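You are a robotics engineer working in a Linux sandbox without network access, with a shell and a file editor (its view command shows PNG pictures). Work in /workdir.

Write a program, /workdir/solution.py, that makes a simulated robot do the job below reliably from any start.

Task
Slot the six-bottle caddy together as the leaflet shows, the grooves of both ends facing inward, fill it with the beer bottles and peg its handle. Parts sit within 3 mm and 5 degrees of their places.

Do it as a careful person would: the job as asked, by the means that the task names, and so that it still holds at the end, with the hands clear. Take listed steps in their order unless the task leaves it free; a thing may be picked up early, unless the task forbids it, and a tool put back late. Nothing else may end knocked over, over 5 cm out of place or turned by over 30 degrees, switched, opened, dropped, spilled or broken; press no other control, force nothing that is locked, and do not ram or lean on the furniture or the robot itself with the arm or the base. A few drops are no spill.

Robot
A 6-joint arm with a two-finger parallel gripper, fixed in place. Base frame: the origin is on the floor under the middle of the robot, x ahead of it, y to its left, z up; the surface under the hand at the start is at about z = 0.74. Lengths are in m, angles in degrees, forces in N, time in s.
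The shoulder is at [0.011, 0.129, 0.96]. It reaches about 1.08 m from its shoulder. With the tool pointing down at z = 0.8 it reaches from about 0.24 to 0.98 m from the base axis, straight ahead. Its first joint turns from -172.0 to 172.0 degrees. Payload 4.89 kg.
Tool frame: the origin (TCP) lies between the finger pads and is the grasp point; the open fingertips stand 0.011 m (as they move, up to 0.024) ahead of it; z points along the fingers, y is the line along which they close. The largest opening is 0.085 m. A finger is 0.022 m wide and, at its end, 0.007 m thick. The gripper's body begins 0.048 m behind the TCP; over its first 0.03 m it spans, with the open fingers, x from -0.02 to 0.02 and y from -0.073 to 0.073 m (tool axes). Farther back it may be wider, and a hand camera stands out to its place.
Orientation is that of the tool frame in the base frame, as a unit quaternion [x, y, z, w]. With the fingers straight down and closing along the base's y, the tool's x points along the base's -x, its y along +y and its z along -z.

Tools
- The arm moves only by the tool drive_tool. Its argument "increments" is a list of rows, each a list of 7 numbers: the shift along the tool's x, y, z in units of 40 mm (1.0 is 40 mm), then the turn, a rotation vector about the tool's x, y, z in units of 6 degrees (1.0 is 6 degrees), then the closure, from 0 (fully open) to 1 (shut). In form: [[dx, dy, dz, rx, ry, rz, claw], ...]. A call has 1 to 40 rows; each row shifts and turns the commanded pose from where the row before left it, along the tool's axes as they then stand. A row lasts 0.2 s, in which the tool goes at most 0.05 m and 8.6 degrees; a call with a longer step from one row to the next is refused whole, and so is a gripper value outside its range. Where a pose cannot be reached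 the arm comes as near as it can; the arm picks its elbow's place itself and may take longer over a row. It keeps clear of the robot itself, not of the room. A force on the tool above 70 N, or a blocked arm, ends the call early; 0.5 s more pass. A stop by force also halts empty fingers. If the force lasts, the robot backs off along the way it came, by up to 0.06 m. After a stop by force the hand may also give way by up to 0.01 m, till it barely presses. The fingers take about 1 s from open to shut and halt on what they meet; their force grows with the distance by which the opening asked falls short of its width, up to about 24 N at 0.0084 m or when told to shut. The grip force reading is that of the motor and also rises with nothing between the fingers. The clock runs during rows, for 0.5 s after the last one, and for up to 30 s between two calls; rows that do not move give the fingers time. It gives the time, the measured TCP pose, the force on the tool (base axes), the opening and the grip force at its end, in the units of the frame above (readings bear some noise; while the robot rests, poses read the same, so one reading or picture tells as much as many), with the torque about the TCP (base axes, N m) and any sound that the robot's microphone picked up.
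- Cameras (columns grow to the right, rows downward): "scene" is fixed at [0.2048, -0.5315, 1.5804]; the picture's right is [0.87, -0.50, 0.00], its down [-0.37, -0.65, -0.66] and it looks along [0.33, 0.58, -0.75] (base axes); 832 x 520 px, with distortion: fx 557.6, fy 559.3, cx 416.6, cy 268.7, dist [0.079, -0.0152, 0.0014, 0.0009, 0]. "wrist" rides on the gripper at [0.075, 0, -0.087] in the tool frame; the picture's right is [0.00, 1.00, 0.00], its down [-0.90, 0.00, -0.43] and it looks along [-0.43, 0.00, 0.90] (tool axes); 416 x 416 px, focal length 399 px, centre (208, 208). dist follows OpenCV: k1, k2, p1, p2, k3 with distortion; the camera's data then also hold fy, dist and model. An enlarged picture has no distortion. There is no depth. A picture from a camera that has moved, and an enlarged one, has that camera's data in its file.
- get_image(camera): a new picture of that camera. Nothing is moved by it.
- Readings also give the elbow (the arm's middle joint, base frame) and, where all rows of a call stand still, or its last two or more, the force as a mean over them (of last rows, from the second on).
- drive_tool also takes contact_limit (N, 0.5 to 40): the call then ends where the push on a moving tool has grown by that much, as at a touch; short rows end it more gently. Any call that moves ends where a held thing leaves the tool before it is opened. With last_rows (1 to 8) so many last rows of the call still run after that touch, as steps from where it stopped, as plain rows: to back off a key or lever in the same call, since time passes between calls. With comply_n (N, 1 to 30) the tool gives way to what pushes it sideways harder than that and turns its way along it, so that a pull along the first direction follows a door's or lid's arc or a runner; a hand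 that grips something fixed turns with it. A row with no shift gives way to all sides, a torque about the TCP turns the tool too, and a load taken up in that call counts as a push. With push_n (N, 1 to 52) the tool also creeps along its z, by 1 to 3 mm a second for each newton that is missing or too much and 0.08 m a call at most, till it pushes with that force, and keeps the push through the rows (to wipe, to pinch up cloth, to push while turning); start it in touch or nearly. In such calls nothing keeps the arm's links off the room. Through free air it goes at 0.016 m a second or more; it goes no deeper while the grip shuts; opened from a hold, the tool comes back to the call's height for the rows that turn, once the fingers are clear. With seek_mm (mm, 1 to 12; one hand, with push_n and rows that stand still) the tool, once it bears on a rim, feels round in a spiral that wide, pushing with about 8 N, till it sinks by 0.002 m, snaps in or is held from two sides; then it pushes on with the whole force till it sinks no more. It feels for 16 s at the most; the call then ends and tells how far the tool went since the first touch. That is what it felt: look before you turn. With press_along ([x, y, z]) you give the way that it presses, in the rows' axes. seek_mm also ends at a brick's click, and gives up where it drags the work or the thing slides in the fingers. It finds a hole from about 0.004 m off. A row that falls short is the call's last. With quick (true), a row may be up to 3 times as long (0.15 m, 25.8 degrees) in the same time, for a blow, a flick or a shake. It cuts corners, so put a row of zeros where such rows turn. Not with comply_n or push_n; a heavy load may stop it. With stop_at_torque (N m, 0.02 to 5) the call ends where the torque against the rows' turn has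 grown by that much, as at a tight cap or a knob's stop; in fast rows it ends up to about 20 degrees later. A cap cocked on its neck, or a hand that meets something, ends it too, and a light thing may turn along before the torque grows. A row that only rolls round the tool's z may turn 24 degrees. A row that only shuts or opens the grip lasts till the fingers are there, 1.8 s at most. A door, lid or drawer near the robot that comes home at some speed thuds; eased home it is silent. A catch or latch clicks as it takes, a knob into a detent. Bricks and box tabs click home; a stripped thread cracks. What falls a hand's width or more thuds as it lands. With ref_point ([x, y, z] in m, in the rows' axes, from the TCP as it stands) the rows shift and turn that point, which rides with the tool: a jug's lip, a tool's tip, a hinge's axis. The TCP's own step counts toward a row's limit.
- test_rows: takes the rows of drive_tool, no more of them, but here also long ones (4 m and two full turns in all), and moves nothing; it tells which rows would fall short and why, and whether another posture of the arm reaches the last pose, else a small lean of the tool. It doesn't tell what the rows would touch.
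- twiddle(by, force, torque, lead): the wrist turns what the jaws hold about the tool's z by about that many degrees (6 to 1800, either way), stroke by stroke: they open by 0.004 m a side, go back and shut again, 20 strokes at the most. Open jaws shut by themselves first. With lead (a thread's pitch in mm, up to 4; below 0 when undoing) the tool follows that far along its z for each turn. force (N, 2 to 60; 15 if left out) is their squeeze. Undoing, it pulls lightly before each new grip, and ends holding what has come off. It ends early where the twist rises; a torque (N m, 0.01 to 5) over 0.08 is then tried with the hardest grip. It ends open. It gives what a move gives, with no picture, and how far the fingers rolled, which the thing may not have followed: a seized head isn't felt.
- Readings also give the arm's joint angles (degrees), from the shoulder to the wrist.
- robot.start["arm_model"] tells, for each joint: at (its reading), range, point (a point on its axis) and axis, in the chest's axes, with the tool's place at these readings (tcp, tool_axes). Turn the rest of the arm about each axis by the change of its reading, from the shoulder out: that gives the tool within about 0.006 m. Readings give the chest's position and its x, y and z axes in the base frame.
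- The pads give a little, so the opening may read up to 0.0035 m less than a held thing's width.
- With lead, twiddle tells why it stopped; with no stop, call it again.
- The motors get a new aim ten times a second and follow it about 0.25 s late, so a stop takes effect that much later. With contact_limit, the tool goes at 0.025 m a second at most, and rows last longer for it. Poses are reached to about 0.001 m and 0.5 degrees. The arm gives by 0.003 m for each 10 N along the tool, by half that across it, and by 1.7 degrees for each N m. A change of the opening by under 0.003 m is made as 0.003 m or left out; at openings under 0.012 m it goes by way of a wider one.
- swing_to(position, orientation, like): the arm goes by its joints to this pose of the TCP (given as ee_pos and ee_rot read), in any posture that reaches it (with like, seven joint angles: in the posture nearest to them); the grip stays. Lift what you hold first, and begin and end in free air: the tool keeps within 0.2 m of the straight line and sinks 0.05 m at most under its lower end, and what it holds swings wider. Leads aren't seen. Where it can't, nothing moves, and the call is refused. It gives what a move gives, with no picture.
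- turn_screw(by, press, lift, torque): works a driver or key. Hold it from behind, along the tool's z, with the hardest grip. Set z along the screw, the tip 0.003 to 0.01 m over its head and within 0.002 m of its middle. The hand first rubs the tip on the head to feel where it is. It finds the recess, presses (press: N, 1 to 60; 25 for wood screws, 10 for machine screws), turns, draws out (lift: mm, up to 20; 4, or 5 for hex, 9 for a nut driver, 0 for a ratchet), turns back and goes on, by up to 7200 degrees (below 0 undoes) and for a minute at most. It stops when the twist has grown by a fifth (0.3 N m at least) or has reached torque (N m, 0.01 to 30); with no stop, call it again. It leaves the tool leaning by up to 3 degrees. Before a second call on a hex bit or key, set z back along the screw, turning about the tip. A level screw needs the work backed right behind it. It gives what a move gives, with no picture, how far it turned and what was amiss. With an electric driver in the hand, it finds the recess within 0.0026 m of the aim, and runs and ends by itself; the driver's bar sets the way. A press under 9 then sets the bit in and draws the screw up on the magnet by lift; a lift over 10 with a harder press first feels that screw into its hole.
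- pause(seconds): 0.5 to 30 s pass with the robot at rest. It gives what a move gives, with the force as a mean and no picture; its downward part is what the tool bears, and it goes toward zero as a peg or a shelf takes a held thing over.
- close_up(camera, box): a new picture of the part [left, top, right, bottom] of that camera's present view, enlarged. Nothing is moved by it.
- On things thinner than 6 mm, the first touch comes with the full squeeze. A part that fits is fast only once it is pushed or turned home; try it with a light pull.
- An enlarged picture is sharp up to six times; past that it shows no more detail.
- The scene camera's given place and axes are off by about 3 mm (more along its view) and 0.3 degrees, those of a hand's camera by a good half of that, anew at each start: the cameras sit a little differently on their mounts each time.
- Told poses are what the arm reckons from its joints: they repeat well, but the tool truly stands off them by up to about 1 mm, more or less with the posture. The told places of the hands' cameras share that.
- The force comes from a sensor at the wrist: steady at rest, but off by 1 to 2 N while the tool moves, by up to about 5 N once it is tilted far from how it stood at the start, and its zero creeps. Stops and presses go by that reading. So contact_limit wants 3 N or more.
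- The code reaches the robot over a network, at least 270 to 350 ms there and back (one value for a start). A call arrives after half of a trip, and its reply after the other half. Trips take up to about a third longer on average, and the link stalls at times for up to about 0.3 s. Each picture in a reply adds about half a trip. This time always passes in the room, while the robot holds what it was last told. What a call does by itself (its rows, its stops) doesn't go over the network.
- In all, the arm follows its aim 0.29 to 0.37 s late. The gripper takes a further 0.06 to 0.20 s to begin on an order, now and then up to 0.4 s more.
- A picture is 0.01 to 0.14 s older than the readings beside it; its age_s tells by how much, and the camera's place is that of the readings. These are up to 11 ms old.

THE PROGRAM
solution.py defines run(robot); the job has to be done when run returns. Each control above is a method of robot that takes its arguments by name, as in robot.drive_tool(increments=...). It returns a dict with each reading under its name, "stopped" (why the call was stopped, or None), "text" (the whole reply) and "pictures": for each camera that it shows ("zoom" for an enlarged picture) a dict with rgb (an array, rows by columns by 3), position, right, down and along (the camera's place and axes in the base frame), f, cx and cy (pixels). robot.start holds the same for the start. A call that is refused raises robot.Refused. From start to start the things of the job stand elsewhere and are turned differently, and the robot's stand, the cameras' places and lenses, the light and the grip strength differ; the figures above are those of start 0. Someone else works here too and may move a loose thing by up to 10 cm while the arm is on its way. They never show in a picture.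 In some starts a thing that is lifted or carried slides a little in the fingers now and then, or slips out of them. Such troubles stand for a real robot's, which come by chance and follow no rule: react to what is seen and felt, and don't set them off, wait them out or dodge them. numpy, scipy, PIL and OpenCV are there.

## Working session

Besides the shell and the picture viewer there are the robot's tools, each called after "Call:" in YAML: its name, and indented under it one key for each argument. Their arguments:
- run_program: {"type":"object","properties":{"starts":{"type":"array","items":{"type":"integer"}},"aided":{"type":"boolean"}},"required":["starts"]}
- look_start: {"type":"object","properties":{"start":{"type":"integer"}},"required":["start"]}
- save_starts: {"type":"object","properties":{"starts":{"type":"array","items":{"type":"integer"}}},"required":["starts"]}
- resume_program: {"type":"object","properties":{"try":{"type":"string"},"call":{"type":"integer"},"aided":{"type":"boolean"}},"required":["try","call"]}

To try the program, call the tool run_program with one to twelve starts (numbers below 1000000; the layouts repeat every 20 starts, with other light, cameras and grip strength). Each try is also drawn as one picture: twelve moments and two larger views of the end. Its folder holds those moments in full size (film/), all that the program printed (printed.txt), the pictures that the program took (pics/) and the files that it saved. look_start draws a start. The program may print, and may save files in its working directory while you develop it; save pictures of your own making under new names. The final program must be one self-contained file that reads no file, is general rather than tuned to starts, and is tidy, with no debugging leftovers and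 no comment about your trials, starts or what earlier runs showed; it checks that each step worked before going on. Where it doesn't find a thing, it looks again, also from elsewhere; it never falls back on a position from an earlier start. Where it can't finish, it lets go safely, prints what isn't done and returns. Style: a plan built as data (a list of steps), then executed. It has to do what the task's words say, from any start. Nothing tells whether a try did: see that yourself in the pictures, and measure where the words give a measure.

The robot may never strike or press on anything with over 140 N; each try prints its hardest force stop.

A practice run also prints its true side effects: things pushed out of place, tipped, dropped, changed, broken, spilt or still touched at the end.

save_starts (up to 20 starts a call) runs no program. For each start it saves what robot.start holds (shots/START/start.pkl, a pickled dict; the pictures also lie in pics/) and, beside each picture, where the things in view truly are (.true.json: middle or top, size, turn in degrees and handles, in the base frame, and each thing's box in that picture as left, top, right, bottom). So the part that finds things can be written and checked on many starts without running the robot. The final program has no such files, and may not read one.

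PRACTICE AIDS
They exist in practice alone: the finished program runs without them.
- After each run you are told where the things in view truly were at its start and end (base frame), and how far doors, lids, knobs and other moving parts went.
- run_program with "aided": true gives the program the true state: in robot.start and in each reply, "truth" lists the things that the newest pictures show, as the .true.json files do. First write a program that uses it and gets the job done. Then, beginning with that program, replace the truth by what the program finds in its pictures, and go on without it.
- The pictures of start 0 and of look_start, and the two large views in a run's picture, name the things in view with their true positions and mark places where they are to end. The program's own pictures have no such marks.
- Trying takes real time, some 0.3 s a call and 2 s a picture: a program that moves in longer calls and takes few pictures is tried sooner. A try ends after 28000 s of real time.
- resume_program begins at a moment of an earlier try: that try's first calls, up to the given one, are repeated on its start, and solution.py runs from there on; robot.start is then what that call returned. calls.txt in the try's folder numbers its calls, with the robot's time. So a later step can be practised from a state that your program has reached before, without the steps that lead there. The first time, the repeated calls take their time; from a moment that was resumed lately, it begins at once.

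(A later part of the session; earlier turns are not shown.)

```bash
cd /workdir; for s in 211 201; do echo == $s; awk '/^STEP 19/,0' runs/056_start$s/log.txt | cut -c1-260; done
```

```text
== 211
STEP 19 handle, second end call 571 real 1142 cpu 109
   d572 t1153 r38 [ 747.4   63.7 1211.8] F [ 0.   0.9 -0.5] M [-0.02  0.01 -0.  ] w25.9    
   d573 t1154 r4 [ 749.4   52.7 1212.2] F [ 0.   0.6 -0.7] M [-0.    0.01 -0.  ] w25.9    
   d575 t1161 r23 [ 748.5  114.8 1212.4] F [ 0.2  0.6 -0.7] M [-0.01 -0.03  0.  ] w25.9    
   d577 t1169 r33 [ 784.8   52.3 1212. ] F [-0.7  0.9 -0.9] M [-0.02 -0.    0.01] w25.9    
  handle [574, 576, 578] [-99.61  -0.73  -0.13  -0.06   0.04  -0.48] [0.94 0.96 0.96] [-0.16  2.61]
   d579 t1175 r16 [765.   68.6 998.6] F [ 0.   1.1 -0.5] M [-0.    0.    0.02] w25.9    
  fit [580, 581] [ 0.06 -0.22  0.05  0.01  0.04  0.02] [ 0.02 -0.07 -0.   -0.    0.11  0.01] [-0.02 -0.07  0.    0.01 -0.03 -0.04] sup [0.84 0.91 0.91 0.92 0.   0.97] [314 469  84 156   0 250] 0.4s
   d582 t1179 r2 [764.4  69.2 998.6] F [-0.3  1.1 -0.8] M [-0.   -0.01  0.01] w25.9    
  fit [583] [ 0.    0.03 -0.    0.    0.    0.05] sup [0.94] [143] 0.0s
   d584 t1182 r9 [764.3  68.8 953.9] F [ 0.   0.8 -0.9] M [-0.02 -0.02 -0.  ] w25.9 {'contact_limit': 6}   
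  fit [585] [ 0.   -0.24  0.02  0.   -0.04  0.08] sup [0.94] [138] 0.0s
   d586 t1184 r1 [764.3  68.8 954.1] F [ 0.   0.8 -0.9] M [-0.01 -0.02  0.01] w14.9    
  fit [587, 588] [ 0.11  0.29  0.59 -0.    0.01 -0.06] [-0.04 -0.07 -0.    0.   -0.23 -0.02] [-0.02 -0.06  0.    0.01  0.03 -0.02] [-0.16 -0.02  0.03  0.   -0.1   0.04] sup [0.81 0.89 0.88 0.95 0.   0.97 0.93 0.93] [231 311  54 122   0 214 106  69] 0.4s
   d589 t1188 r5 [765.6  68.6 955.5] F [-0.1  0.8 -1.4] M [-0.06 -0.01  0.01] w14.9    
  align 589 [-0.03 -0.24 -0.07]
   d590 t1193 r16 [759.2   8.2 955.5] F [ 0.4  1.1 -1.5] M [-0.03 -0.02 -0.01] w14.9 {'contact_limit': 4.0}   
  advance 39.0 -> 38.9
  fit [591, 592] [ 0.01 -0.42  0.25  0.01  0.   -0.03] [-0.01 -0.02  0.    0.   -0.1  -0.01] [-0.01 -0.07  0.    0.02  0.02 -0.03] [-0.26  0.11  0.01 -0.   -0.06 -0.  ] sup [0.67 0.97 0.   0.95 0.84 0.97 0.92 0.92] [102 335   0 116 111 234 106  60] 0.5s
  fit [591, 592] [-0.01 -0.41  0.26  0.01  0.   -0.03] [-0.01 -0.02  0.    0.   -0.1  -0.01] [-0.01 -0.08  0.    0.03  0.03 -0.03] [-0.26  0.11  0.01 -0.   -0.06 -0.  ] sup [0.63 0.97 0.   0.94 0.84 0.97 0.92 0.92] [102 335   0 116 111 234 106  60] 0.6s
   d593 t1198 r4 [759.5   8.  954.8] F [-0.3  0.7 -1.3] M [-0.04  0.01  0.01] w14.9    
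   d594 t1199 r4 [760.2   8.3 955.5] F [-0.1  0.9 -1.6] M [-0.03  0.06  0.09] w14.9    
  align 594 [-0.24  0.17  0.17]
   d595 t1201 r2 [759.    0.1 955.3] F [-0.3  1.3 -1.2] M [0.01 0.07 0.07] w14.9    
   d596 t1202 r1 [759.5  -1.5 955. ] F [-0.7  1.1 -1.5] M [-0.06  0.11  0.08] w14.9    
   d597 t1203 r1 [759.4  -2.7 955.2] F [-0.1  1.6 -1.3] M [0.02 0.12 0.11] w14.9    
   d598 t1204 r1 [759.1  -4.9 955.4] F [-0.1  1.5 -1.9] M [-0.01  0.1   0.1 ] w14.9    
   d599 t1206 r1 [758.4  -5.7 955.5] F [ 1.   1.2 -2.5] M [-0.1  -0.06  0.05] w14.9    
   d600 t1207 r1 [758.4  -7.8 955.2] F [-0.3  1.7 -2.2] M [-0.04  0.1   0.1 ] w14.9    
   d601 t1208 r1 [758.7  -9.  955.1] F [-0.4  1.4 -1.9] M [-0.    0.11  0.11] w14.9    
   d602 t1209 r1 [758.3 -10.5 955.3] F [-0.3  1.  -2.1] M [-0.09  0.11  0.11] w14.9    
   d603 t1210 r1 [758.4 -11.6 955.2] F [-0.8  1.9 -2.4] M [-0.02  0.12  0.12] w14.9    
   d604 t1212 r1 [757.7 -13.3 955.2] F [-0.1  1.2 -1.6] M [-0.09  0.06  0.05] w14.9    
   d605 t1213 r1 [757.7 -14.9 954.9] F [-0.5  1.4 -1.7] M [0.02 0.11 0.11] w14.9    
  feel [] level 34.0 left 16.0 miss [-16.02  -0.21  -0.82] felt [0. 0. 0. 0. 0. 0.]
   d606 t1215 r6 [755.7 -30.9 955.3] F [-0.7  1.5 -1.3] M [-0.06  0.05  0.06] w14.9 {'contact_limit': 5}   
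  advance 0.0 -> -0.2
  fit [607, 608] [-0.23  0.2   0.23  0.   -0.    0.  ] [-0.04 -0.02  0.    0.   -0.41 -0.02] [-0.1  -0.1   0.    0.02 -0.   -0.01] [ 0.04  0.24  0.15 -0.   -0.61  0.  ] sup [0.72 0.94 0.   0.95 0.93 0.95 0.87 0.71] [107 348   0 105 193 238  87  60] 0.5s
  fit [607, 608] [-0.22  0.2   0.22  0.01 -0.    0.  ] [-0.04 -0.02  0.    0.   -0.41 -0.02] [-0.1  -0.1   0.    0.02 -0.   -0.01] [ 0.03  0.23  0.15 -0.   -0.6   0.  ] sup [0.74 0.94 0.   0.94 0.93 0.95 0.86 0.71] [107 348   0 105 193 238  88  60] 0.7s
  holes [7.76 2.88] [[ 0.17 -0.5   1.35]]
   d609 t1220 r4 [755.6 -31.1 955.7] F [ 0.6  1.1 -4.4] M [-0.22 -0.03  0.02] w14.9    
  align 610 [ 0.26 -0.    0.26]
   d611 t1226 r20 [756.  -31.4 955.5] F [-0.3  0.6 -2.4] M [-0.22  0.03  0.04] w14.9    
  fit [612, 613] [-0.05 -0.08  0.24 -0.01  0.   -0.02] [-0.04 -0.08  0.    0.01 -0.23 -0.03] [ 0.06 -0.11  0.   -0.    0.01 -0.04] [ 0.07  0.06  0.11 -0.   -0.55  0.01] sup [0.89 0.96 0.   0.95 0.94 0.95 0.97 0.74] [104 355   0 103 213 238  87  62] 0.8s
  holes [ 0.64 -0.61] [[0.68 0.32 0.46]]
   d614 t1230 r4 [755.7 -30.4 955.4] F [ 0.1  0.9 -2.3] M [-0.24 -0.   -0.04] w14.9    
  align 615 [-0.32  0.07 -0.43]
   d616 t1232 r1 [755.8 -30.6 956.6] F [-0.4  1.4 -0.9] M [-0. -0.  0.] w25.9    
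   d617 t1234 r6 [ 754.9  -31.1 1001. ] F [-0.1  0.7 -1.5] M [-0.   -0.01  0.  ] w25.9    
   d618 t1238 r15 [ 743.6    3.2 1212.2] F [ 0.3  0.5 -0.6] M [-0.01 -0.04 -0.  ] w25.9    
   d620 t1244 r23 [ 744.9   65.7 1211.3] F [-0.3  0.8 -1.1] M [-0.02 -0.03  0.02] w25.9    
   d622 t1252 r33 [ 779.8    3.1 1211.9] F [ 0.2  1.4 -1.2] M [-0.   -0.03  0.  ] w25.9    
  handle [619, 621, 623] [ 0.38 -0.49  0.28 -0.14 -0.   -0.03] [0.96 0.89 0.83] [-0.28  0.33]
  fit [624, 625] [-0.07  0.04  0.09 -0.01 -0.01  0.04] [ 0.01  0.01 -0.   -0.    0.08 -0.02] [ 0.09 -0.02  0.    0.01  0.07 -0.03] [-0.05 -0.16 -0.02 -0.    0.02  0.05] sup [0.88 0.95 0.95 0.93 0.9  0.96 0.69 0.79] [358 348 122 185  79 242 125 165] 0.4s
  holes [-1.21 -0.22] [ 0.34 -0.65 -0.02 -0.15  0.02  0.02]
STEP 20 peg call 625 real 1270 cpu 123
  choose [ 772.42 -181.78  787.62] grip [0] roll 5
   d626 t1266 r38 [ 772.8 -181.5  845.7] F [ 0.1  1.2 -0.5] M [-0.02 -0.01  0.01] w25.9    
  fit [627, 628] [ 0.56  1.68  0.4   0.01 -0.02  0.01] sup [0.97 0.63] [ 91 257] 0.3s
  fit [627, 628] [ 1.42  1.64 -0.04  0.    0.02  0.11] sup [0.97 0.71] [ 90 256] 0.4s
  fit [629] [ 1.79  1.43  0.01  0.    0.   -0.  ] sup [0.1] [54] 0.2s
TROUBLE 629 Missing('the peg is not where it was')
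   d632 t1270 r1 [ 772.8 -181.5  845.8] F [ 0.4  1.  -0.4] M [-0.03 -0.01  0.02] w25.9    
   d633 t1276 r21 [ 646.  -258.5 1169.2] F [ 0.5  1.1 -0.9] M [ 0.01 -0.01  0.01] w25.9    
  fit [634, 635] sup [0.98 0.74] [162 213] 0.1s
  fit [634, 635] sup [0.56 0.42] [162 211] 0.1s
  fit [634, 635] sup [0.98 0.74] [162 213] 0.1s
  fit [634, 635] sup [0.98 0.74] [162 213] 0.1s
   d636 t1283 r19 [ 768.8 -185.   935.4] F [ 0.   0.7 -0.6] M [-0.   -0.01 -0.  ] w25.9    
   d638 t1290 r30 [ 768.9 -180.1  935.2] F [ 0.4  0.9 -0.2] M [-0.01 -0.02  0.01] w25.9    
  confirm [637, 639] [ 768.5  -177.44  779.6     8.96    8.81   -3.39] [0.31 0.16] 0.16
   d640 t1296 r16 [ 722.4 -182.5 1053.1] F [ 0.4  1.1 -1.1] M [ 0.01 -0.02  0.01] w25.9    
   d642 t1300 r6 [ 814.7 -119.  1053.4] F [-0.1  0.9 -0.8] M [-0.   -0.03  0.01] w25.9    
   d644 t1306 r8 [ 673.4  -60.6 1053.5] F [ 0.   0.5 -1.2] M [-0.01 -0.01  0.  ] w25.9    
   d646 t1315 r19 [ 813.5 -368.2 1018.2] F [-0.5  0.8 -1.6] M [ 0.   -0.03  0.  ] w25.9    
   d648 t1322 r20 [ 531.1 -119.7 1053.3] F [ 0.5  1.  -0.8] M [-0.01 -0.02  0.02] w25.9    
   d650 t1330 r21 [ 753.8 -509.7 1019.3] F [-0.6  0.4 -1.5] M [-0.02 -0.03  0.01] w25.9    
   d652 t1335 r11 [ 794.  -414.4  930.4] F [-0.1  0.3 -0.4] M [ 0.   -0.02  0.  ] w25.9    
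   d654 t1342 r30 [ 793.3 -409.2  930.5] F [ 0.5  0.6 -0.6] M [-0.   -0.02  0.  ] w25.9    
  confirm [653, 655] [ 793.56 -412.34  783.88    0.      0.     -8.  ] [0.95 0.95] 0.87
  choose [ 793.56 -412.34  783.88] grip [0] roll -1
   d656 t1346 r6 [ 793.7 -412.   842. ] F [ 0.3  0.7 -0.5] M [-0.02 -0.03  0.02] w25.9    
  fit [657] [ 0.57  0.09 -0.03  0.    0.    0.  ] sup [0.95] [54] 0.0s
   d658 t1349 r9 [ 793.5 -413.4  796.6] F [-0.1  0.5 -0.5] M [-0.01 -0.03  0.01] w25.9 {'contact_limit': 6}   
  fit [659] [-0.17 -0.05 -0.06  0.    0.    0.  ] sup [0.91] [62] 0.1s
   d660 t1351 r1 [ 793.5 -413.4  796.7] F [ 0.1  0.2 -0.2] M [-0.02 -0.01  0.  ] w12.7    
   d661 t1354 r7 [ 793.9 -413.6  822.6] F [-0.4  0.5 -1.2] M [-0.02 -0.02  0.03] w12.7    
   d663 t1362 r36 [ 771.9  150.  1035.8] F [ 0.2  0.8 -0.7] M [ 0.   -0.03  0.02] w12.7    
  fit [664, 665] [1.   0.   0.43 0.02 0.04 0.  ] [ 0.14 -0.12  0.01  0.01  0.2   0.1 ] [-0.02 -0.06  0.    0.01 -0.02 -0.02] [-0.12 -0.04  0.02 -0.03 -0.04 -0.  ] sup [0.87 0.92 0.97 0.87 0.   0.94 0.84 0.58] [350 428  99 161   0 205  34   9] 0.8s
   d666 t1366 r4 [ 772.6  150.7 1019.9] F [ 0.7  0.7 -0.4] M [-0.01 -0.01  0.03] w12.7    
  fit [667, 668] [-0.35  0.14  0.32  0.01 -0.02  0.02] [ 0.   -0.02  0.01 -0.02  0.01  0.08] [-0.01 -0.02  0.    0.    0.06 -0.03] [-0.83  0.02 -0.02 -0.    0.01 -0.18] [-0.01  0.1   0.01 -0.02 -0.09 -0.  ] sup [0.8  0.92 0.96 0.96 0.   0.95 0.85 0.87 0.89 0.5
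   d669 t1371 r6 [ 773.8  151.  1007.9] F [ 0.6  0.6 -0.9] M [-0.   -0.04  0.03] w12.7    
   d670 t1373 r4 [ 773.5  150.1 1007. ] F [ 0.5  0.9 -0.5] M [ 0.01 -0.01  0.03] w12.7    
   d671 t1375 r4 [ 773.3  151.8 1008.1] F [ 0.3  0.9 -1.1] M [-0.01 -0.01  0.01] w12.7    
   d672 t1377 r4 [ 773.8  150.9 1007.8] F [ 0.1  0.9 -1.1] M [-0.01 -0.02 -0.01] w12.7    
   d673 t1379 r4 [ 773.7  150.9 1007.7] F [ 0.1  1.2 -1.6] M [ 0.01 -0.    0.03] w12.7    
  align 673 [ 0.26  0.04 -0.01]
   d674 t1380 r2 [773.4 150.7 999.5] F [ 0.1  1.  -0.7] M [ 0.   -0.01  0.03] w12.7    
   d675 t1381 r2 [773.6 151.  994.1] F [ 0.4  0.3 -0.3] M [ 0.01 -0.03  0.03] w12.7    
  feel [] level 15.5 left 6.9 miss [0.24 0.18 6.89] felt [0. 0. 0. 0. 0. 0.]
   d676 t1384 r8 [773.5 151.  986.6] F [0.6 0.8 0.8] M [-0.02 -0.11  0.02] w12.7 {'contact_limit': 12} stopped in row 8: the force on the tool changed by as much a {'stopped in row 8': "the force on the tool changed by as much as was asked; the commanded pose 
  advance 0.0 -> -0.6
   d677 t1386 r1 [773.3 151.  986.4] F [ 0.   0.7 -0.4] M [-0.01 -0.03  0.02] w27.5    
   d678 t1388 r6 [ 773.4  150.9 1031.2] F [ 0.5  0.8 -1.1] M [ 0.   -0.01 -0.02] w27.5    
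  fit [679, 680] [ 0.06 -0.05  0.27  0.01 -0.01  0.02] [-0.01  0.02  0.01 -0.03  0.07  0.08] [-0.   -0.02  0.    0.   -0.02 -0.04] [-0.34 -0.4   0.01 -0.    0.    0.  ] sup [0.88 0.91 0.97 0.93 0.   0.96 0.94 0.82] [317 475 113 178   0 221  50  34] 0.4s
  placed [-0.07 -0.31  0.01 -0.    0.    0.  ] floor [762.3   35.33 758.47   0.01   0.    84.4 ]
STEP 21 peg call 680 real 1389 cpu 144
  choose [ 670.01 -181.9   788.2 ] grip [0] roll 1
   d681 t1396 r23 [ 669.9 -182.9  847.2] F [ 0.2  1.1 -0.5] M [-0.   -0.02  0.01] w27.5    
  fit [682, 683] [ 0.03  1.68  0.18  0.    0.   -0.07] sup [0.95 0.66] [ 59 238] 0.1s
  fit [682, 683] [ 0.03  1.68  0.18  0.    0.   -0.08] sup [0.95 0.66] [ 59 238] 0.1s
  fit [684] [-1.32 -0.61 -0.    0.    0.   -0.  ] sup [0.1] [54] 0.0s
TROUBLE 684 Missing('the peg is not where it was')
   d687 t1400 r1 [ 669.9 -182.9  847.4] F [ 0.2  0.8 -0.4] M [-0.01 -0.03  0.02] w27.5    
   d688 t1405 r19 [ 644.3 -258.8 1169.9] F [-0.1  0.8 -1.2] M [ 0.   -0.03  0.02] w27.5    
  fit [689, 690] sup [0.98 0.73] [161 213] 0.1s
  fit [689, 690] sup [0.6  0.61] [161 211] 0.1s
  fit [689, 690] sup [0.98 0.73] [161 213] 0.1s
  fit [689, 690] sup [0.65 0.36] [154 209] 0.1s
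   d691 t1412 r19 [ 668.8 -185.7  934.5] F [ 0.3  0.6 -0.7] M [-0.02 -0.01  0.01] w27.5    
   d693 t1419 r30 [ 668.7 -181.3  934.7] F [ 0.3  0.9 -0.6] M [-0.02 -0.01  0.02] w27.5    
  confirm [692, 694] [ 668.48 -177.56  779.62    9.24    8.74   -2.33] [0.27 0.15] 0.17
   d695 t1424 r16 [ 622.4 -182.3 1053. ] F [ 0.5  0.7 -0.5] M [-0.   -0.02  0.  ] w27.5    
   d697 t1429 r6 [ 531.9 -119.1 1053.4] F [ 0.2  0.6 -0.8] M [ 0.01 -0.01  0.01] w27.5    
   d699 t1434 r8 [ 673.3  -60.5 1054.1] F [-0.1  0.9 -0.6] M [ 0.01 -0.02  0.01] w27.5    
   d701 t1441 r14 [ 472.  -259.5 1053. ] F [ 0.   0.4 -0.8] M [-0.01  0.    0.03] w27.5    
   d703 t1447 r19 [ 595.6 -453.   912.2] F [-0.1  0.4 -0.5] M [ 0.01 -0.03  0.03] w27.5    
   d705 t1455 r32 [ 595.7 -448.3  912.3] F [ 0.2  0.8 -0.4] M [-0.01 -0.02  0.02] w27.5    
  confirm [704, 706] [ 599.36 -468.03  746.66   63.01   73.08  -63.01] [0.97 0.94] 0.80
  choose [ 599.36 -468.03  746.66] grip [1] roll 17
   d707 t1462 r23 [ 605.5 -502.3  797.5] F [-1.6  0.9 -2.8] M [ 0.02 -0.01  0.01] w27.5    
  fit [708] [-1.05  0.1  -0.06  0.    0.    0.15] sup [0.95] [62] 0.0s
   d709 t1466 r10 [ 599.3 -469.5  765.3] F [-1.5  0.9 -2.5] M [ 0.03 -0.02 -0.  ] w27.5 {'contact_limit': 6}   
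  fit [710] [-1.54 -0.04 -0.08  0.    0.   -0.07] sup [0.85] [64] 0.0s
   d711 t1468 r1 [ 599.2 -469.7  765.7] F [-1.8  0.6 -1.5] M [0.18 0.04 0.01] w12.7    
   d712 t1470 r7 [ 599.5 -469.8  791.4] F [-1.5  0.8 -3.4] M [ 0.02 -0.01 -0.  ] w12.7    
   d714 t1479 r38 [ 745.7 -113.6 1055.8] F [-1.9  0.8 -3.8] M [ 0.02 -0.02  0.01] w12.7    
   d715 t1481 r3 [ 747.6 -100.6 1041.3] F [-1.7  0.4 -3. ] M [ 0.01 -0.01  0.  ] w12.7    
  fit [716, 717] [-0.46 -0.3   0.19  0.04 -0.01  0.13] [-0.01  0.04 -0.   -0.02 -0.03  0.01] [ 0.03  0.27  0.01 -0.08  0.27 -0.03] [-0.24  0.18  0.95  0.    0.5  -0.  ] sup [0.82 0.91 0.89 0.9  0.95 0.95 0.71 0.  ] [138 191  51  36  88  73  36   0] 1.5s
   d718 t1485 r5 [ 749.2 -100.8 1007.9] F [-1.7  0.7 -2.7] M [ 0.02 -0.01  0.01] w12.7    
  fit [719, 720] [-0.01  0.27  0.41  0.01 -0.   -0.14] [-0.03  0.    0.    0.   -0.45 -0.01] [ 0.02  0.01  0.01  0.02  0.27 -0.01] [ 0.08  0.4  -0.06  0.    0.03  0.2 ] [-0.03 -0.04  0.02  0.01 -0.02  0.  ] sup [0.88 0.9  0.52 0.94 0.81 0.93 0.91 0.9  0.69 0. 
   d721 t1490 r6 [ 748.7 -101.4  996.5] F [-1.4  0.9 -3.3] M [ 0.01 -0.02  0.01] w12.7    
  align 721 [ 0.11 -0.02  0.21]
   d722 t1491 r2 [ 748.4 -102.7  991.5] F [-0.3  1.1  3.9] M [ 0.89 -0.25 -0.09] w12.7    
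  feel [0] level 15.5 left 15.8 miss [-1.11 -0.1  15.76] felt [0. 0. 0. 0. 0. 0.]
   d723 t1492 r2 [ 748.8 -101.7  992.9] F [-1.6  0.7 -3.1] M [ 0.01 -0.02 -0.01] w12.7    
  fit [724, 725] [-0.26  0.09  0.53  0.01  0.02 -0.11] [ 0.01 -0.   -0.    0.    0.2   0.  ] [-0.01  0.    0.02  0.02  0.11 -0.01] [-0.03  0.11 -0.03 -0.    0.02  0.04] [-0.03 -0.04  0.12  0.   -0.08  0.  ] sup [0.92 0.9  0.   0.92 0.91 0.9  0.85 0.92 0.77 0. 
   d726 t1497 r5 [ 748.5 -101.8  996.3] F [-1.5  0.9 -3.4] M [0.02 0.01 0.03] w12.7    
   d727 t1498 r4 [ 748.6 -101.7  996.2] F [-1.8  0.9 -3.1] M [ 0.02 -0.03 -0.01] w12.7    
   d728 t1500 r4 [ 749.1 -101.8  996.5] F [-1.8  0.6 -3.3] M [ 0.02 -0.01 -0.01] w12.7    
  align 728 [-0.05 -0.16  0.17]
   d729 t1502 r2 [ 749.4 -102.1  991.4] F [-2.5  1.2  3.4] M [ 0.86 -0.    0.06] w12.7    
  feel [0] level 15.5 left 15.6 miss [-0.15 -0.63 15.65] felt [-0.27 -0.31 -0.    0.    0.    0.15]
   d730 t1503 r2 [ 749.1 -101.2  993.1] F [-1.3  0.7 -3.5] M [ 0.03 -0.01  0.01] w12.7    
  fit [731, 732] [ 0.11 -0.09  0.6   0.02  0.01 -0.02] [ 0.01 -0.04 -0.    0.02  0.13  0.  ] [-0.   -0.03  0.01  0.04  0.01 -0.01] [ 0.    0.19 -0.02 -0.    0.01 -0.12] [-0.02 -0.1   0.18  0.   -0.06  0.  ] sup [0.93 0.91 0.   0.91 0.91 0.9  0.86 0.91 0.87 0. 
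   d733 t1507 r5 [ 748.6 -101.6  995.9] F [-1.1  1.2 -3.2] M [ 0.03 -0.03  0.  ] w12.7    
   d734 t1509 r4 [ 748.6 -101.5  996.3] F [-1.4  0.8 -3.6] M [ 0.02 -0.02  0.01] w12.7    
   d735 t1511 r4 [ 748.1 -102.2  996.3] F [-1.6  1.  -3. ] M [ 0.02 -0.01 -0.  ] w12.7    
   d736 t1513 r4 [ 748.6 -101.5  996.2] F [-1.5  0.6 -3.2] M [ 0.   -0.02 -0.01] w12.7    
  align 736 [ 0.17 -0.3  -0.03]
   d737 t1514 r2 [ 748.7 -101.3  988.6] F [-1.8  0.8 -3. ] M [0.01 0.   0.01] w12.7    
   d738 t1516 r2 [ 748.1 -101.7  982.4] F [-1.1  0.6 -3.1] M [ 0.01 -0.02  0.01] w12.7    
  feel [] level 15.5 left 6.7 miss [-0.1   0.14  6.67] felt [-0.39  0.49 -0.    0.    0.   -0.04]
   d739 t1518 r8 [ 748.2 -102.6  976.1] F [-1.5  0.7 -0.5] M [ 0.28 -0.08 -0.01] w12.7 {'contact_limit': 12} stopped in row 8: the force on the tool changed by as much a {'stopped in row 8': "the force on the tool changed by as much as was asked; the commanded
  advance 0.0 -> 0.5
   d740 t1520 r1 [ 748.2 -102.4  975.4] F [-1.8  0.7 -3.3] M [ 0.01 -0.03 -0.01] w27.5    
   d741 t1522 r6 [ 744.8 -133.  1008.1] F [-1.3  1.1 -3.4] M [ 0.01 -0.01 -0.01] w27.5    
  fit [742, 743] [ 0.37 -0.09  0.36  0.    0.04 -0.01] [ 0.   -0.02 -0.    0.01  0.04 -0.  ] [-0.   -0.1  -0.    0.04 -0.24  0.02] [ 0.52 -0.15  0.09 -0.    0.    0.  ] sup [0.85 0.92 0.85 0.94 0.79 0.83 0.88 0.  ] [ 94 114  44  80 167  15  48   0] 0.4s
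  placed [-0.48  0.19  0.09 -0.    0.    0.  ] floor [762.39  35.08 758.56  -0.03   0.04  84.25]
END call 743 real 1515 cpu 161
   d744 t1525 r1 [ 744.9 -132.8 1007.8] F [-1.6  0.7 -3.3] M [ 0.   -0.01 -0.02] w27.5    
   d745 t1534 r38 [ 405.4  242.7 1148. ] F [ 1.4  1.  -1.1] M [ 0.01 -0.03  0.02] w27.5    
   d746 t1535 r3 [ 380.1  249.4 1149. ] F [ 0.8  0.8 -0.9] M [-0.02 -0.01  0.03] w27.5    
== 201
STEP 19 handle, second end call 663 real 1457 cpu 147
   d664 t1380 r21 [ 700.4  158.6 1212.7] F [ 0.3  0.9 -0.4] M [-0.01  0.02 -0.02] w26.0    
   d666 t1386 r23 [ 700.5  221.3 1211.3] F [ 0.7  0.6 -0.3] M [-0.   -0.01 -0.02] w26.0    
   d668 t1394 r33 [ 736.1  159.3 1213.3] F [ 0.2  1.1 -0.4] M [-0.02  0.02 -0.01] w26.0    
  handle [665, 667, 669] [-102.32    0.07   -0.08   -0.23    0.03    0.22] [0.82 0.48 0.79] [-0.35  4.45]
   d670 t1404 r30 [711.  189.5 996.3] F [ 0.3  1.1 -0.4] M [-0.02 -0.01  0.02] w26.0    
  fit [671, 672] [-0.12  0.03  0.2   0.01 -0.02 -0.06] [ 0.11 -0.03 -0.   -0.01  0.13 -0.01] [-0.01  0.04 -0.   -0.02 -0.12 -0.01] sup [0.88 0.9  0.92 0.97 0.6  0.95] [160 761 136 221  54 259] 0.6s
   d673 t1408 r2 [711.1 189.4 996.5] F [ 0.5  0.9 -0.3] M [-0.01  0.    0.02] w26.0    
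  fit [674] [ 0.   -0.28  0.02  0.   -0.03 -0.07] sup [0.92] [169] 0.1s
   d675 t1412 r10 [722.9 190.4 951.6] F [ 0.2  1.  -0.5] M [-0.04  0.    0.02] w26.0 {'contact_limit': 6}   
  fit [676] [ 0.    0.08  0.    0.   -0.    0.02] sup [0.95] [165] 0.1s
   d677 t1414 r1 [722.8 190.6 951.5] F [ 0.3  1.4 -0.6] M [0.02 0.   0.02] w14.8    
  fit [678, 679] [-0.04 -0.07 -0.1   0.02 -0.01  0.02] [-0.02  0.01 -0.01  0.02  0.16  0.01] [-0.03  0.02  0.   -0.01 -0.07 -0.01] [ 0.18  0.2  -0.08 -0.   -0.22 -0.13] sup [0.86 0.97 0.85 0.96 0.11 0.96 0.94 0.9 ] [ 55 485 143 221   6 260 124 293] 0.5s
   d680 t1419 r4 [722.7 191.3 952.7] F [ 0.3  1.1 -1.3] M [ 0.01 -0.    0.02] w14.8    
  align 680 [0.03 0.29 0.19]
   d681 t1423 r16 [785.  200.8 952.9] F [ 0.3  1.4 -1.7] M [ 0.01 -0.05 -0.  ] w14.8 {'contact_limit': 4.0}   
  advance 39.0 -> 39.4
  fit [682, 683] [ 0.27 -0.49  0.2   0.01  0.01 -0.02] [ 0.01 -0.02  0.    0.01  0.02  0.05] [-0.03  0.07 -0.   -0.02 -0.04 -0.01] [ 0.22  0.32 -0.01  0.   -0.22 -0.04] sup [0.85 0.97 0.   0.95 0.84 0.98 0.95 0.89] [ 67 483   0 221  50 224 150 286] 0.5s
   d684 t1428 r4 [785.9 201.1 952.6] F [ 0.2  1.1 -0.8] M [-0.02 -0.04  0.01] w14.8    
   d685 t1429 r4 [785.7 200.5 952.8] F [-0.1  1.4 -0.9] M [ 0.05 -0.05 -0.02] w14.8    
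  align 685 [-0.16 -0.02  0.07]
   d686 t1431 r2 [794.  201.7 952.6] F [ 0.   1.4 -1. ] M [ 0.06  0.03 -0.03] w14.8    
   d687 t1432 r1 [794.8 202.  952.2] F [-0.1  0.5 -0.6] M [-0.1  -0.03 -0.04] w14.8    
   d688 t1433 r1 [797.1 202.4 952.6] F [ 0.3  1.2 -0.5] M [-0.03 -0.03  0.01] w14.8    
   d689 t1435 r1 [798.  202.6 952.6] F [ 0.2  0.6 -1. ] M [-0.13 -0.06 -0.07] w14.8    
   d690 t1436 r1 [799.2 202.5 952.3] F [ 0.   1.7 -0.5] M [ 0.05  0.01 -0.03] w14.8    
   d691 t1437 r1 [801.6 202.9 952. ] F [-0.5  1.5 -0.6] M [ 0.06  0.01 -0.03] w14.8    
   d692 t1438 r1 [802.6 203.1 951.8] F [ 0.1  0.6 -0.4] M [-0.09 -0.01 -0.05] w14.8    
   d693 t1440 r1 [804.  203.  952.1] F [-0.2  1.4 -0.9] M [ 0.06 -0.03 -0.05] w14.8    
   d694 t1441 r1 [805.5 203.9 952.2] F [ 0.   0.  -0.8] M [-0.12 -0.06 -0.08] w14.8    
   d695 t1442 r1 [806.8 203.7 951.8] F [ 0.1  1.2 -1. ] M [ 0.03 -0.01 -0.03] w14.8    
   d696 t1444 r1 [808.5 204.2 952. ] F [ 0.1  0.2 -1.3] M [-0.11 -0.03 -0.04] w14.8    
  feel [] level 34.0 left 16.1 miss [-16.06   0.07  -0.73] felt [0. 0. 0. 0. 0. 0.]
   d697 t1446 r6 [824.6 206.7 952. ] F [ 0.5  0.5 -0.5] M [-0.11 -0.06 -0.04] w14.8 {'contact_limit': 5}   
  advance 0.0 -> -0.2
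  fit [698, 699] [-0.01 -0.38 -0.29  0.01  0.01 -0.02] [-0.02 -0.03  0.    0.01  0.02  0.01] [-0.05  0.03 -0.01 -0.01 -0.06 -0.01] [ 0.09  0.27  0.07  0.   -0.01  0.03] sup [0.75 0.97 0.   0.96 0.84 0.97 0.97 0.73] [ 39 483   0 221  53 209  89 239] 0.5s
  fit [698, 699] [-0.15 -0.6   0.02  0.01  0.   -0.05] [-0.01 -0.04  0.    0.01  0.04  0.01] [-0.04  0.02 -0.   -0.01 -0.08 -0.01] [ 0.21  0.29  0.12 -0.   -0.1   0.04] sup [0.38 0.97 0.   0.96 0.74 0.97 0.97 0.84] [ 39 483   0 221  55 212  89 239] 1.2s
  holes [-0.06  4.98] [[-0.09  0.49  1.31]]
  align 699 [-0.09  0.49 -0.  ]
   d700 t1454 r19 [824.8 206.9 952.2] F [ 0.3  0.7 -0.8] M [-0.01 -0.02  0.  ] w14.8    
  fit [701, 702] [-0.03 -0.19 -0.13  0.    0.01  0.01] [ 0.03 -0.01  0.    0.01  0.07  0.04] [-0.03  0.04 -0.   -0.   -0.09 -0.01] [ 0.38  0.34  0.07 -0.   -0.06  0.05] sup [0.49 0.97 0.   0.96 0.82 0.97 0.97 0.84] [ 38 482   0 216  63 206  85 256] 0.5s
  fit [701, 702] [ 0.06 -0.26 -0.15  0.    0.    0.05] [ 0.03 -0.01  0.    0.01  0.07  0.03] [-0.06  0.04 -0.    0.   -0.08  0.01] [ 0.33  0.34  0.07 -0.   -0.06  0.05] sup [0.49 0.97 0.   0.96 0.85 0.97 0.97 0.84] [ 38 482   0 216  63 206  83 256] 0.6s
  holes [ 0.11 -0.15] [[ 0.5   0.51 -0.32]]
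  align 702 [0.5  0.51 0.09]
   d703 t1459 r1 [824.8 206.9 952.3] F [ 0.3  1.1 -0.9] M [-0.02  0.   -0.  ] w26.0    
   d704 t1461 r6 [812.7 205.1 995.7] F [ 0.6  1.4 -0.8] M [-0.01  0.01 -0.  ] w26.0    
   d705 t1466 r20 [ 747.7  166.6 1211.2] F [ 1.1  1.1 -0.7] M [-0.    0.01 -0.01] w26.0    
   d707 t1472 r23 [ 748.9  227.4 1209.6] F [ 0.7  0.3 -0.2] M [-0.01  0.   -0.02] w26.0    
   d709 t1481 r33 [ 783.7  166.6 1211.7] F [ 0.5  0.8 -0.2] M [-0.01  0.03  0.  ] w26.0    
  handle [706, 708, 710] [ 0.28  0.3   0.61 -0.    0.    0.32] [0.66 0.65 0.77] [-0.55 -0.21]
  fit [711, 712] [ 0.32  0.73 -0.33  0.03 -0.01  0.03] [ 0.07  0.02  0.    0.   -0.03  0.05] [ 0.01 -0.05  0.    0.02  0.01 -0.03] [ 0.19 -0.61 -0.09 -0.02 -0.04 -0.04] sup [0.74 0.96 0.83 0.96 0.85 0.96 0.72 0.84] [268 489 125 220  88 219 149 303] 0.6s
  fit [711, 712] [ 0.32  0.73 -0.33  0.03 -0.01  0.04] [ 0.07  0.02  0.    0.   -0.03  0.05] [ 0.01 -0.05  0.    0.02  0.01 -0.02] [ 0.19 -0.61 -0.09 -0.02 -0.05 -0.04] sup [0.74 0.96 0.83 0.97 0.84 0.97 0.72 0.84] [267 489 125 220  88 219 149 303] 0.7s
  holes [ 0.05 -0.27] [ 0.47 -0.31 -0.09 -0.02 -0.04  0.27]
STEP 20 peg call 712 real 1572 cpu 163
  choose [773.75 -32.7  788.27] grip [0] roll -14
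   d713 t1495 r33 [772.  -32.8 846. ] F [0.3 0.8 0.2] M [ 0.    0.02 -0.01] w26.0    
  fit [714, 715] [ 0.57  1.3   0.43  0.01 -0.01  0.01] sup [0.96 0.63] [ 76 286] 0.1s
  fit [714, 715] [ 1.14  1.37  0.19 -0.    0.    0.1 ] sup [0.96 0.76] [ 76 282] 0.1s
  fit [716] [-0.11 -1.34  0.03  0.    0.   -0.  ] sup [0.84] [54] 0.0s
   d717 t1500 r9 [772.9 -32.7 801.2] F [0.8 1.  0.1] M [ 0.01 -0.   -0.01] w26.0 {'contact_limit': 6}   
  fit [718] [-0.25 -0.03 -0.1   0.    0.    0.  ] sup [0.82] [62] 0.1s
   d719 t1502 r1 [772.8 -32.7 801.2] F [0.7 0.9 0.1] M [ 0.01  0.02 -0.01] w12.8    
   d720 t1504 r7 [773.1 -33.1 827. ] F [ 0.6  0.9 -1.2] M [ 0.01  0.02 -0.02] w12.8    
   d722 t1513 r34 [ 882.3  216.2 1036.7] F [0.4 0.8 0. ] M [-0.03  0.01 -0.01] w12.8    
  fit [723, 724] [-0.72 -0.55  0.3   0.04 -0.01 -0.07] [ 0.02 -0.02  0.    0.01  0.03  0.05] [ 0.01 -0.03  0.   -0.01 -0.02 -0.04] [ 0.25  0.18 -0.07  0.   -0.05 -0.  ] sup [0.75 0.94 0.   0.96 0.95 0.95 0.93 0.75] [350 650   0 188  97 186  38  17] 0.4s
   d725 t1518 r4 [ 880.3  215.  1020. ] F [0.7 0.5 0.2] M [-0.01  0.03 -0.01] w12.8    
  fit [726, 727] [-0.04 -0.01  0.32  0.03 -0.    0.07] [ 0.04 -0.03  0.    0.01  0.05  0.02] [ 0.01  0.01  0.   -0.02 -0.01 -0.04] [ 0.4  -0.28 -0.02 -0.   -0.01  0.02] [ 0.02 -0.03  0.03 -0.01 -0.02 -0.  ] sup [0.81 0.96 0.   0.96 0.9  0.95 0.68 0.89 0.9  0.7
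   d728 t1522 r6 [ 881.1  215.2 1008.1] F [1.  0.8 0. ] M [-0.01  0.01 -0.  ] w12.8    
   d729 t1524 r4 [ 881.4  214.7 1007.8] F [ 0.8  0.5 -0.4] M [ 0.    0.03 -0.01] w12.8    
  align 729 [0.18 0.02 0.17]
   d730 t1526 r2 [881.4 214.7 999.1] F [ 0.8  1.1 -0.4] M [-0.    0.04  0.01] w12.8    
   d731 t1528 r2 [881.4 214.8 993.7] F [0.5 0.8 0.3] M [0.   0.02 0.01] w12.8    
  feel [] level 15.5 left 6.6 miss [0.16 0.08 6.57] felt [0. 0. 0. 0. 0. 0.]
   d732 t1530 r8 [881.6 214.9 986.7] F [-0.1  0.9 11.7] M [0.02 0.08 0.  ] w12.8 {'contact_limit': 12}   
  advance 0.0 -> -0.4
   d733 t1533 r1 [881.6 215.  986.4] F [ 0.3  0.7 -0.5] M [-0.    0.02 -0.01] w27.6    
   d734 t1535 r6 [ 881.8  215.1 1024. ] F [ 0.9  0.7 -0.4] M [ 0.01  0.02 -0.02] w27.6    
  fit [735, 736] [-0.12 -0.07  0.06  0.01  0.01 -0.09] [ 0.01 -0.03  0.    0.01 -0.02  0.07] [-0.05  0.07  0.   -0.01 -0.09 -0.01] [-0.19 -0.1  -0.   -0.01  0.    0.  ] sup [0.7  0.93 0.   0.96 0.91 0.97 0.92 0.76] [317 720   0 216 102 216  50  39] 0.5s
  fit [735, 736] [-0.05 -0.08  0.1   0.01  0.01 -0.08] [ 0.   -0.03  0.    0.01 -0.03  0.07] [-0.06  0.07  0.01 -0.01 -0.08  0.01] [-0.18 -0.16 -0.   -0.01  0.    0.  ] sup [0.7  0.92 0.   0.96 0.92 0.97 0.92 0.79] [317 721   0 216 102 216  50  39] 0.6s
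  placed [ 0.09  0.37 -0.   -0.01  0.    0.  ] floor [766.09 196.37 758.16   0.01   0.01   8.92]
STEP 21 peg call 736 real 1622 cpu 168
  choose [674.31 -31.91 788.53] grip [0] roll 14
   d737 t1545 r28 [673.5 -32.  845.7] F [0.8 0.6 0.2] M [ 0.01  0.02 -0.  ] w27.6    
  fit [738, 739] [-0.3   0.33  0.13 -0.   -0.    0.05] sup [0.85 0.64] [ 57 305] 0.1s
  fit [738, 739] [ 0.92  0.34  0.14 -0.   -0.    0.07] sup [0.82 0.65] [ 59 305] 0.1s
  fit [740] [ 0.99 -1.2  -0.01  0.    0.    0.  ] sup [0.91] [54] 0.0s
   d741 t1550 r10 [673.2 -33.1 801.3] F [0.6 0.2 0.4] M [-0.    0.01  0.01] w27.6 {'contact_limit': 6}   
  fit [742] [-0.2  -0.24 -0.12  0.    0.    0.  ] sup [0.91] [62] 0.0s
   d743 t1552 r1 [673.3 -33.  801.2] F [1.1 0.6 0.2] M [-0.01  0.    0.  ] w12.8    
   d744 t1555 r7 [673.5 -32.9 826.4] F [ 0.6  0.8 -0.5] M [-0.01  0.   -0.03] w12.8    
   d746 t1561 r21 [ 650.2  177.1 1051.5] F [ 1.1  1.2 -0.1] M [ 0.01  0.01 -0.01] w12.8    
  fit [747, 748] [ 0.32  1.08 -0.11  0.02  0.03 -0.08] [ 0.04 -0.12 -0.    0.06  0.01  0.05] [ 0.   -0.   -0.   -0.    0.01  0.02] [-0.06 -0.15  0.02 -0.03 -0.1   0.  ] sup [0.77 0.91 0.87 0.95 0.   0.97 0.86 0.75] [223 744 174 215   0 216  36   9] 0.5s
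   d749 t1566 r5 [ 652.3  179.1 1018.9] F [0.7 0.6 0.1] M [ 0.01  0.01 -0.02] w12.8    
  fit [750, 751] [-0.18 -0.25  0.24  0.01  0.01  0.14] [ 0.04 -0.06  0.    0.01  0.03  0.  ] [ 0.01  0.01 -0.   -0.    0.02  0.01] [ 0.35  0.28  0.06 -0.    0.01 -0.17] [-0.03  0.03 -0.01 -0.   -0.08  0.  ] sup [0.79 0.95 0.81 0.96 0.   0.98 0.8  0.82 0.87 0.7
   d752 t1571 r6 [ 651.1  178.3 1008.1] F [0.6 0.5 0.4] M [-0.01  0.   -0.02] w12.8    
   d753 t1573 r4 [ 652.  179. 1007.] F [0.4 1.1 0.1] M [-0.    0.01 -0.01] w12.8    
  align 753 [ 0.11  0.17 -0.55]
   d754 t1574 r2 [652.  179.1 999.8] F [0.6 0.7 0.1] M [-0.    0.01 -0.01] w12.8    
   d755 t1576 r2 [651.9 179.2 994. ] F [0.4 0.7 0.2] M [-0.    0.01  0.  ] w12.8    
  feel [] level 15.5 left 7.0 miss [0.04 0.39 6.95] felt [0. 0. 0. 0. 0. 0.]
   d756 t1578 r8 [653.2 179.2 987.2] F [0.7 1.2 1.3] M [ 0.03  0.02 -0.01] w12.8 {'contact_limit': 12} stopped in row 8: the force on the tool changed by as much a {'stopped in row 8': "the force on the tool changed by as much as was asked; the commanded pose 
  advance 0.0 -> 0.2
   d757 t1580 r1 [652.1 179.  986.7] F [1.  0.7 0. ] M [-0.01  0.01  0.  ] w27.6    
   d758 t1582 r6 [ 652.3  178.8 1031.9] F [ 0.5  0.8 -0.2] M [-0.01 -0.   -0.02] w27.6    
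  fit [759, 760] [-0.13  0.15  0.54  0.    0.04  0.06] [ 0.07 -0.07  0.    0.    0.04  0.02] [ 0.    0.02  0.   -0.    0.07  0.01] [ 0.56  0.32  0.09  0.01 -0.    0.  ] sup [0.73 0.88 0.82 0.94 0.   0.96 0.92 0.78] [170 735 176 206   0 219  48  42] 0.5s
  fit [759, 760] [-0.08  0.16  0.53  0.01  0.04  0.06] [ 0.08 -0.06  0.    0.    0.04  0.03] [ 0.    0.02  0.   -0.01  0.07  0.01] [ 0.51  0.32  0.09  0.01 -0.    0.  ] sup [0.75 0.88 0.81 0.94 0.   0.96 0.92 0.79] [170 735 176 207   0 219  48  42] 0.7s
  placed [ 1.56  0.34  0.09  0.01 -0.    0.  ] floor [765.94 197.34 758.64   0.     0.04   9.04]
END call 760 real 1668 cpu 175
   d761 t1587 r1 [ 652.2  178.8 1031.8] F [ 0.5  0.6 -0.2] M [ 0.01  0.01 -0.02] w27.6    
   d762 t1594 r28 [ 376.7 -247.6 1148.1] F [ 1.4  1.1 -0.8] M [-0.    0.03 -0.03] w27.6    
```

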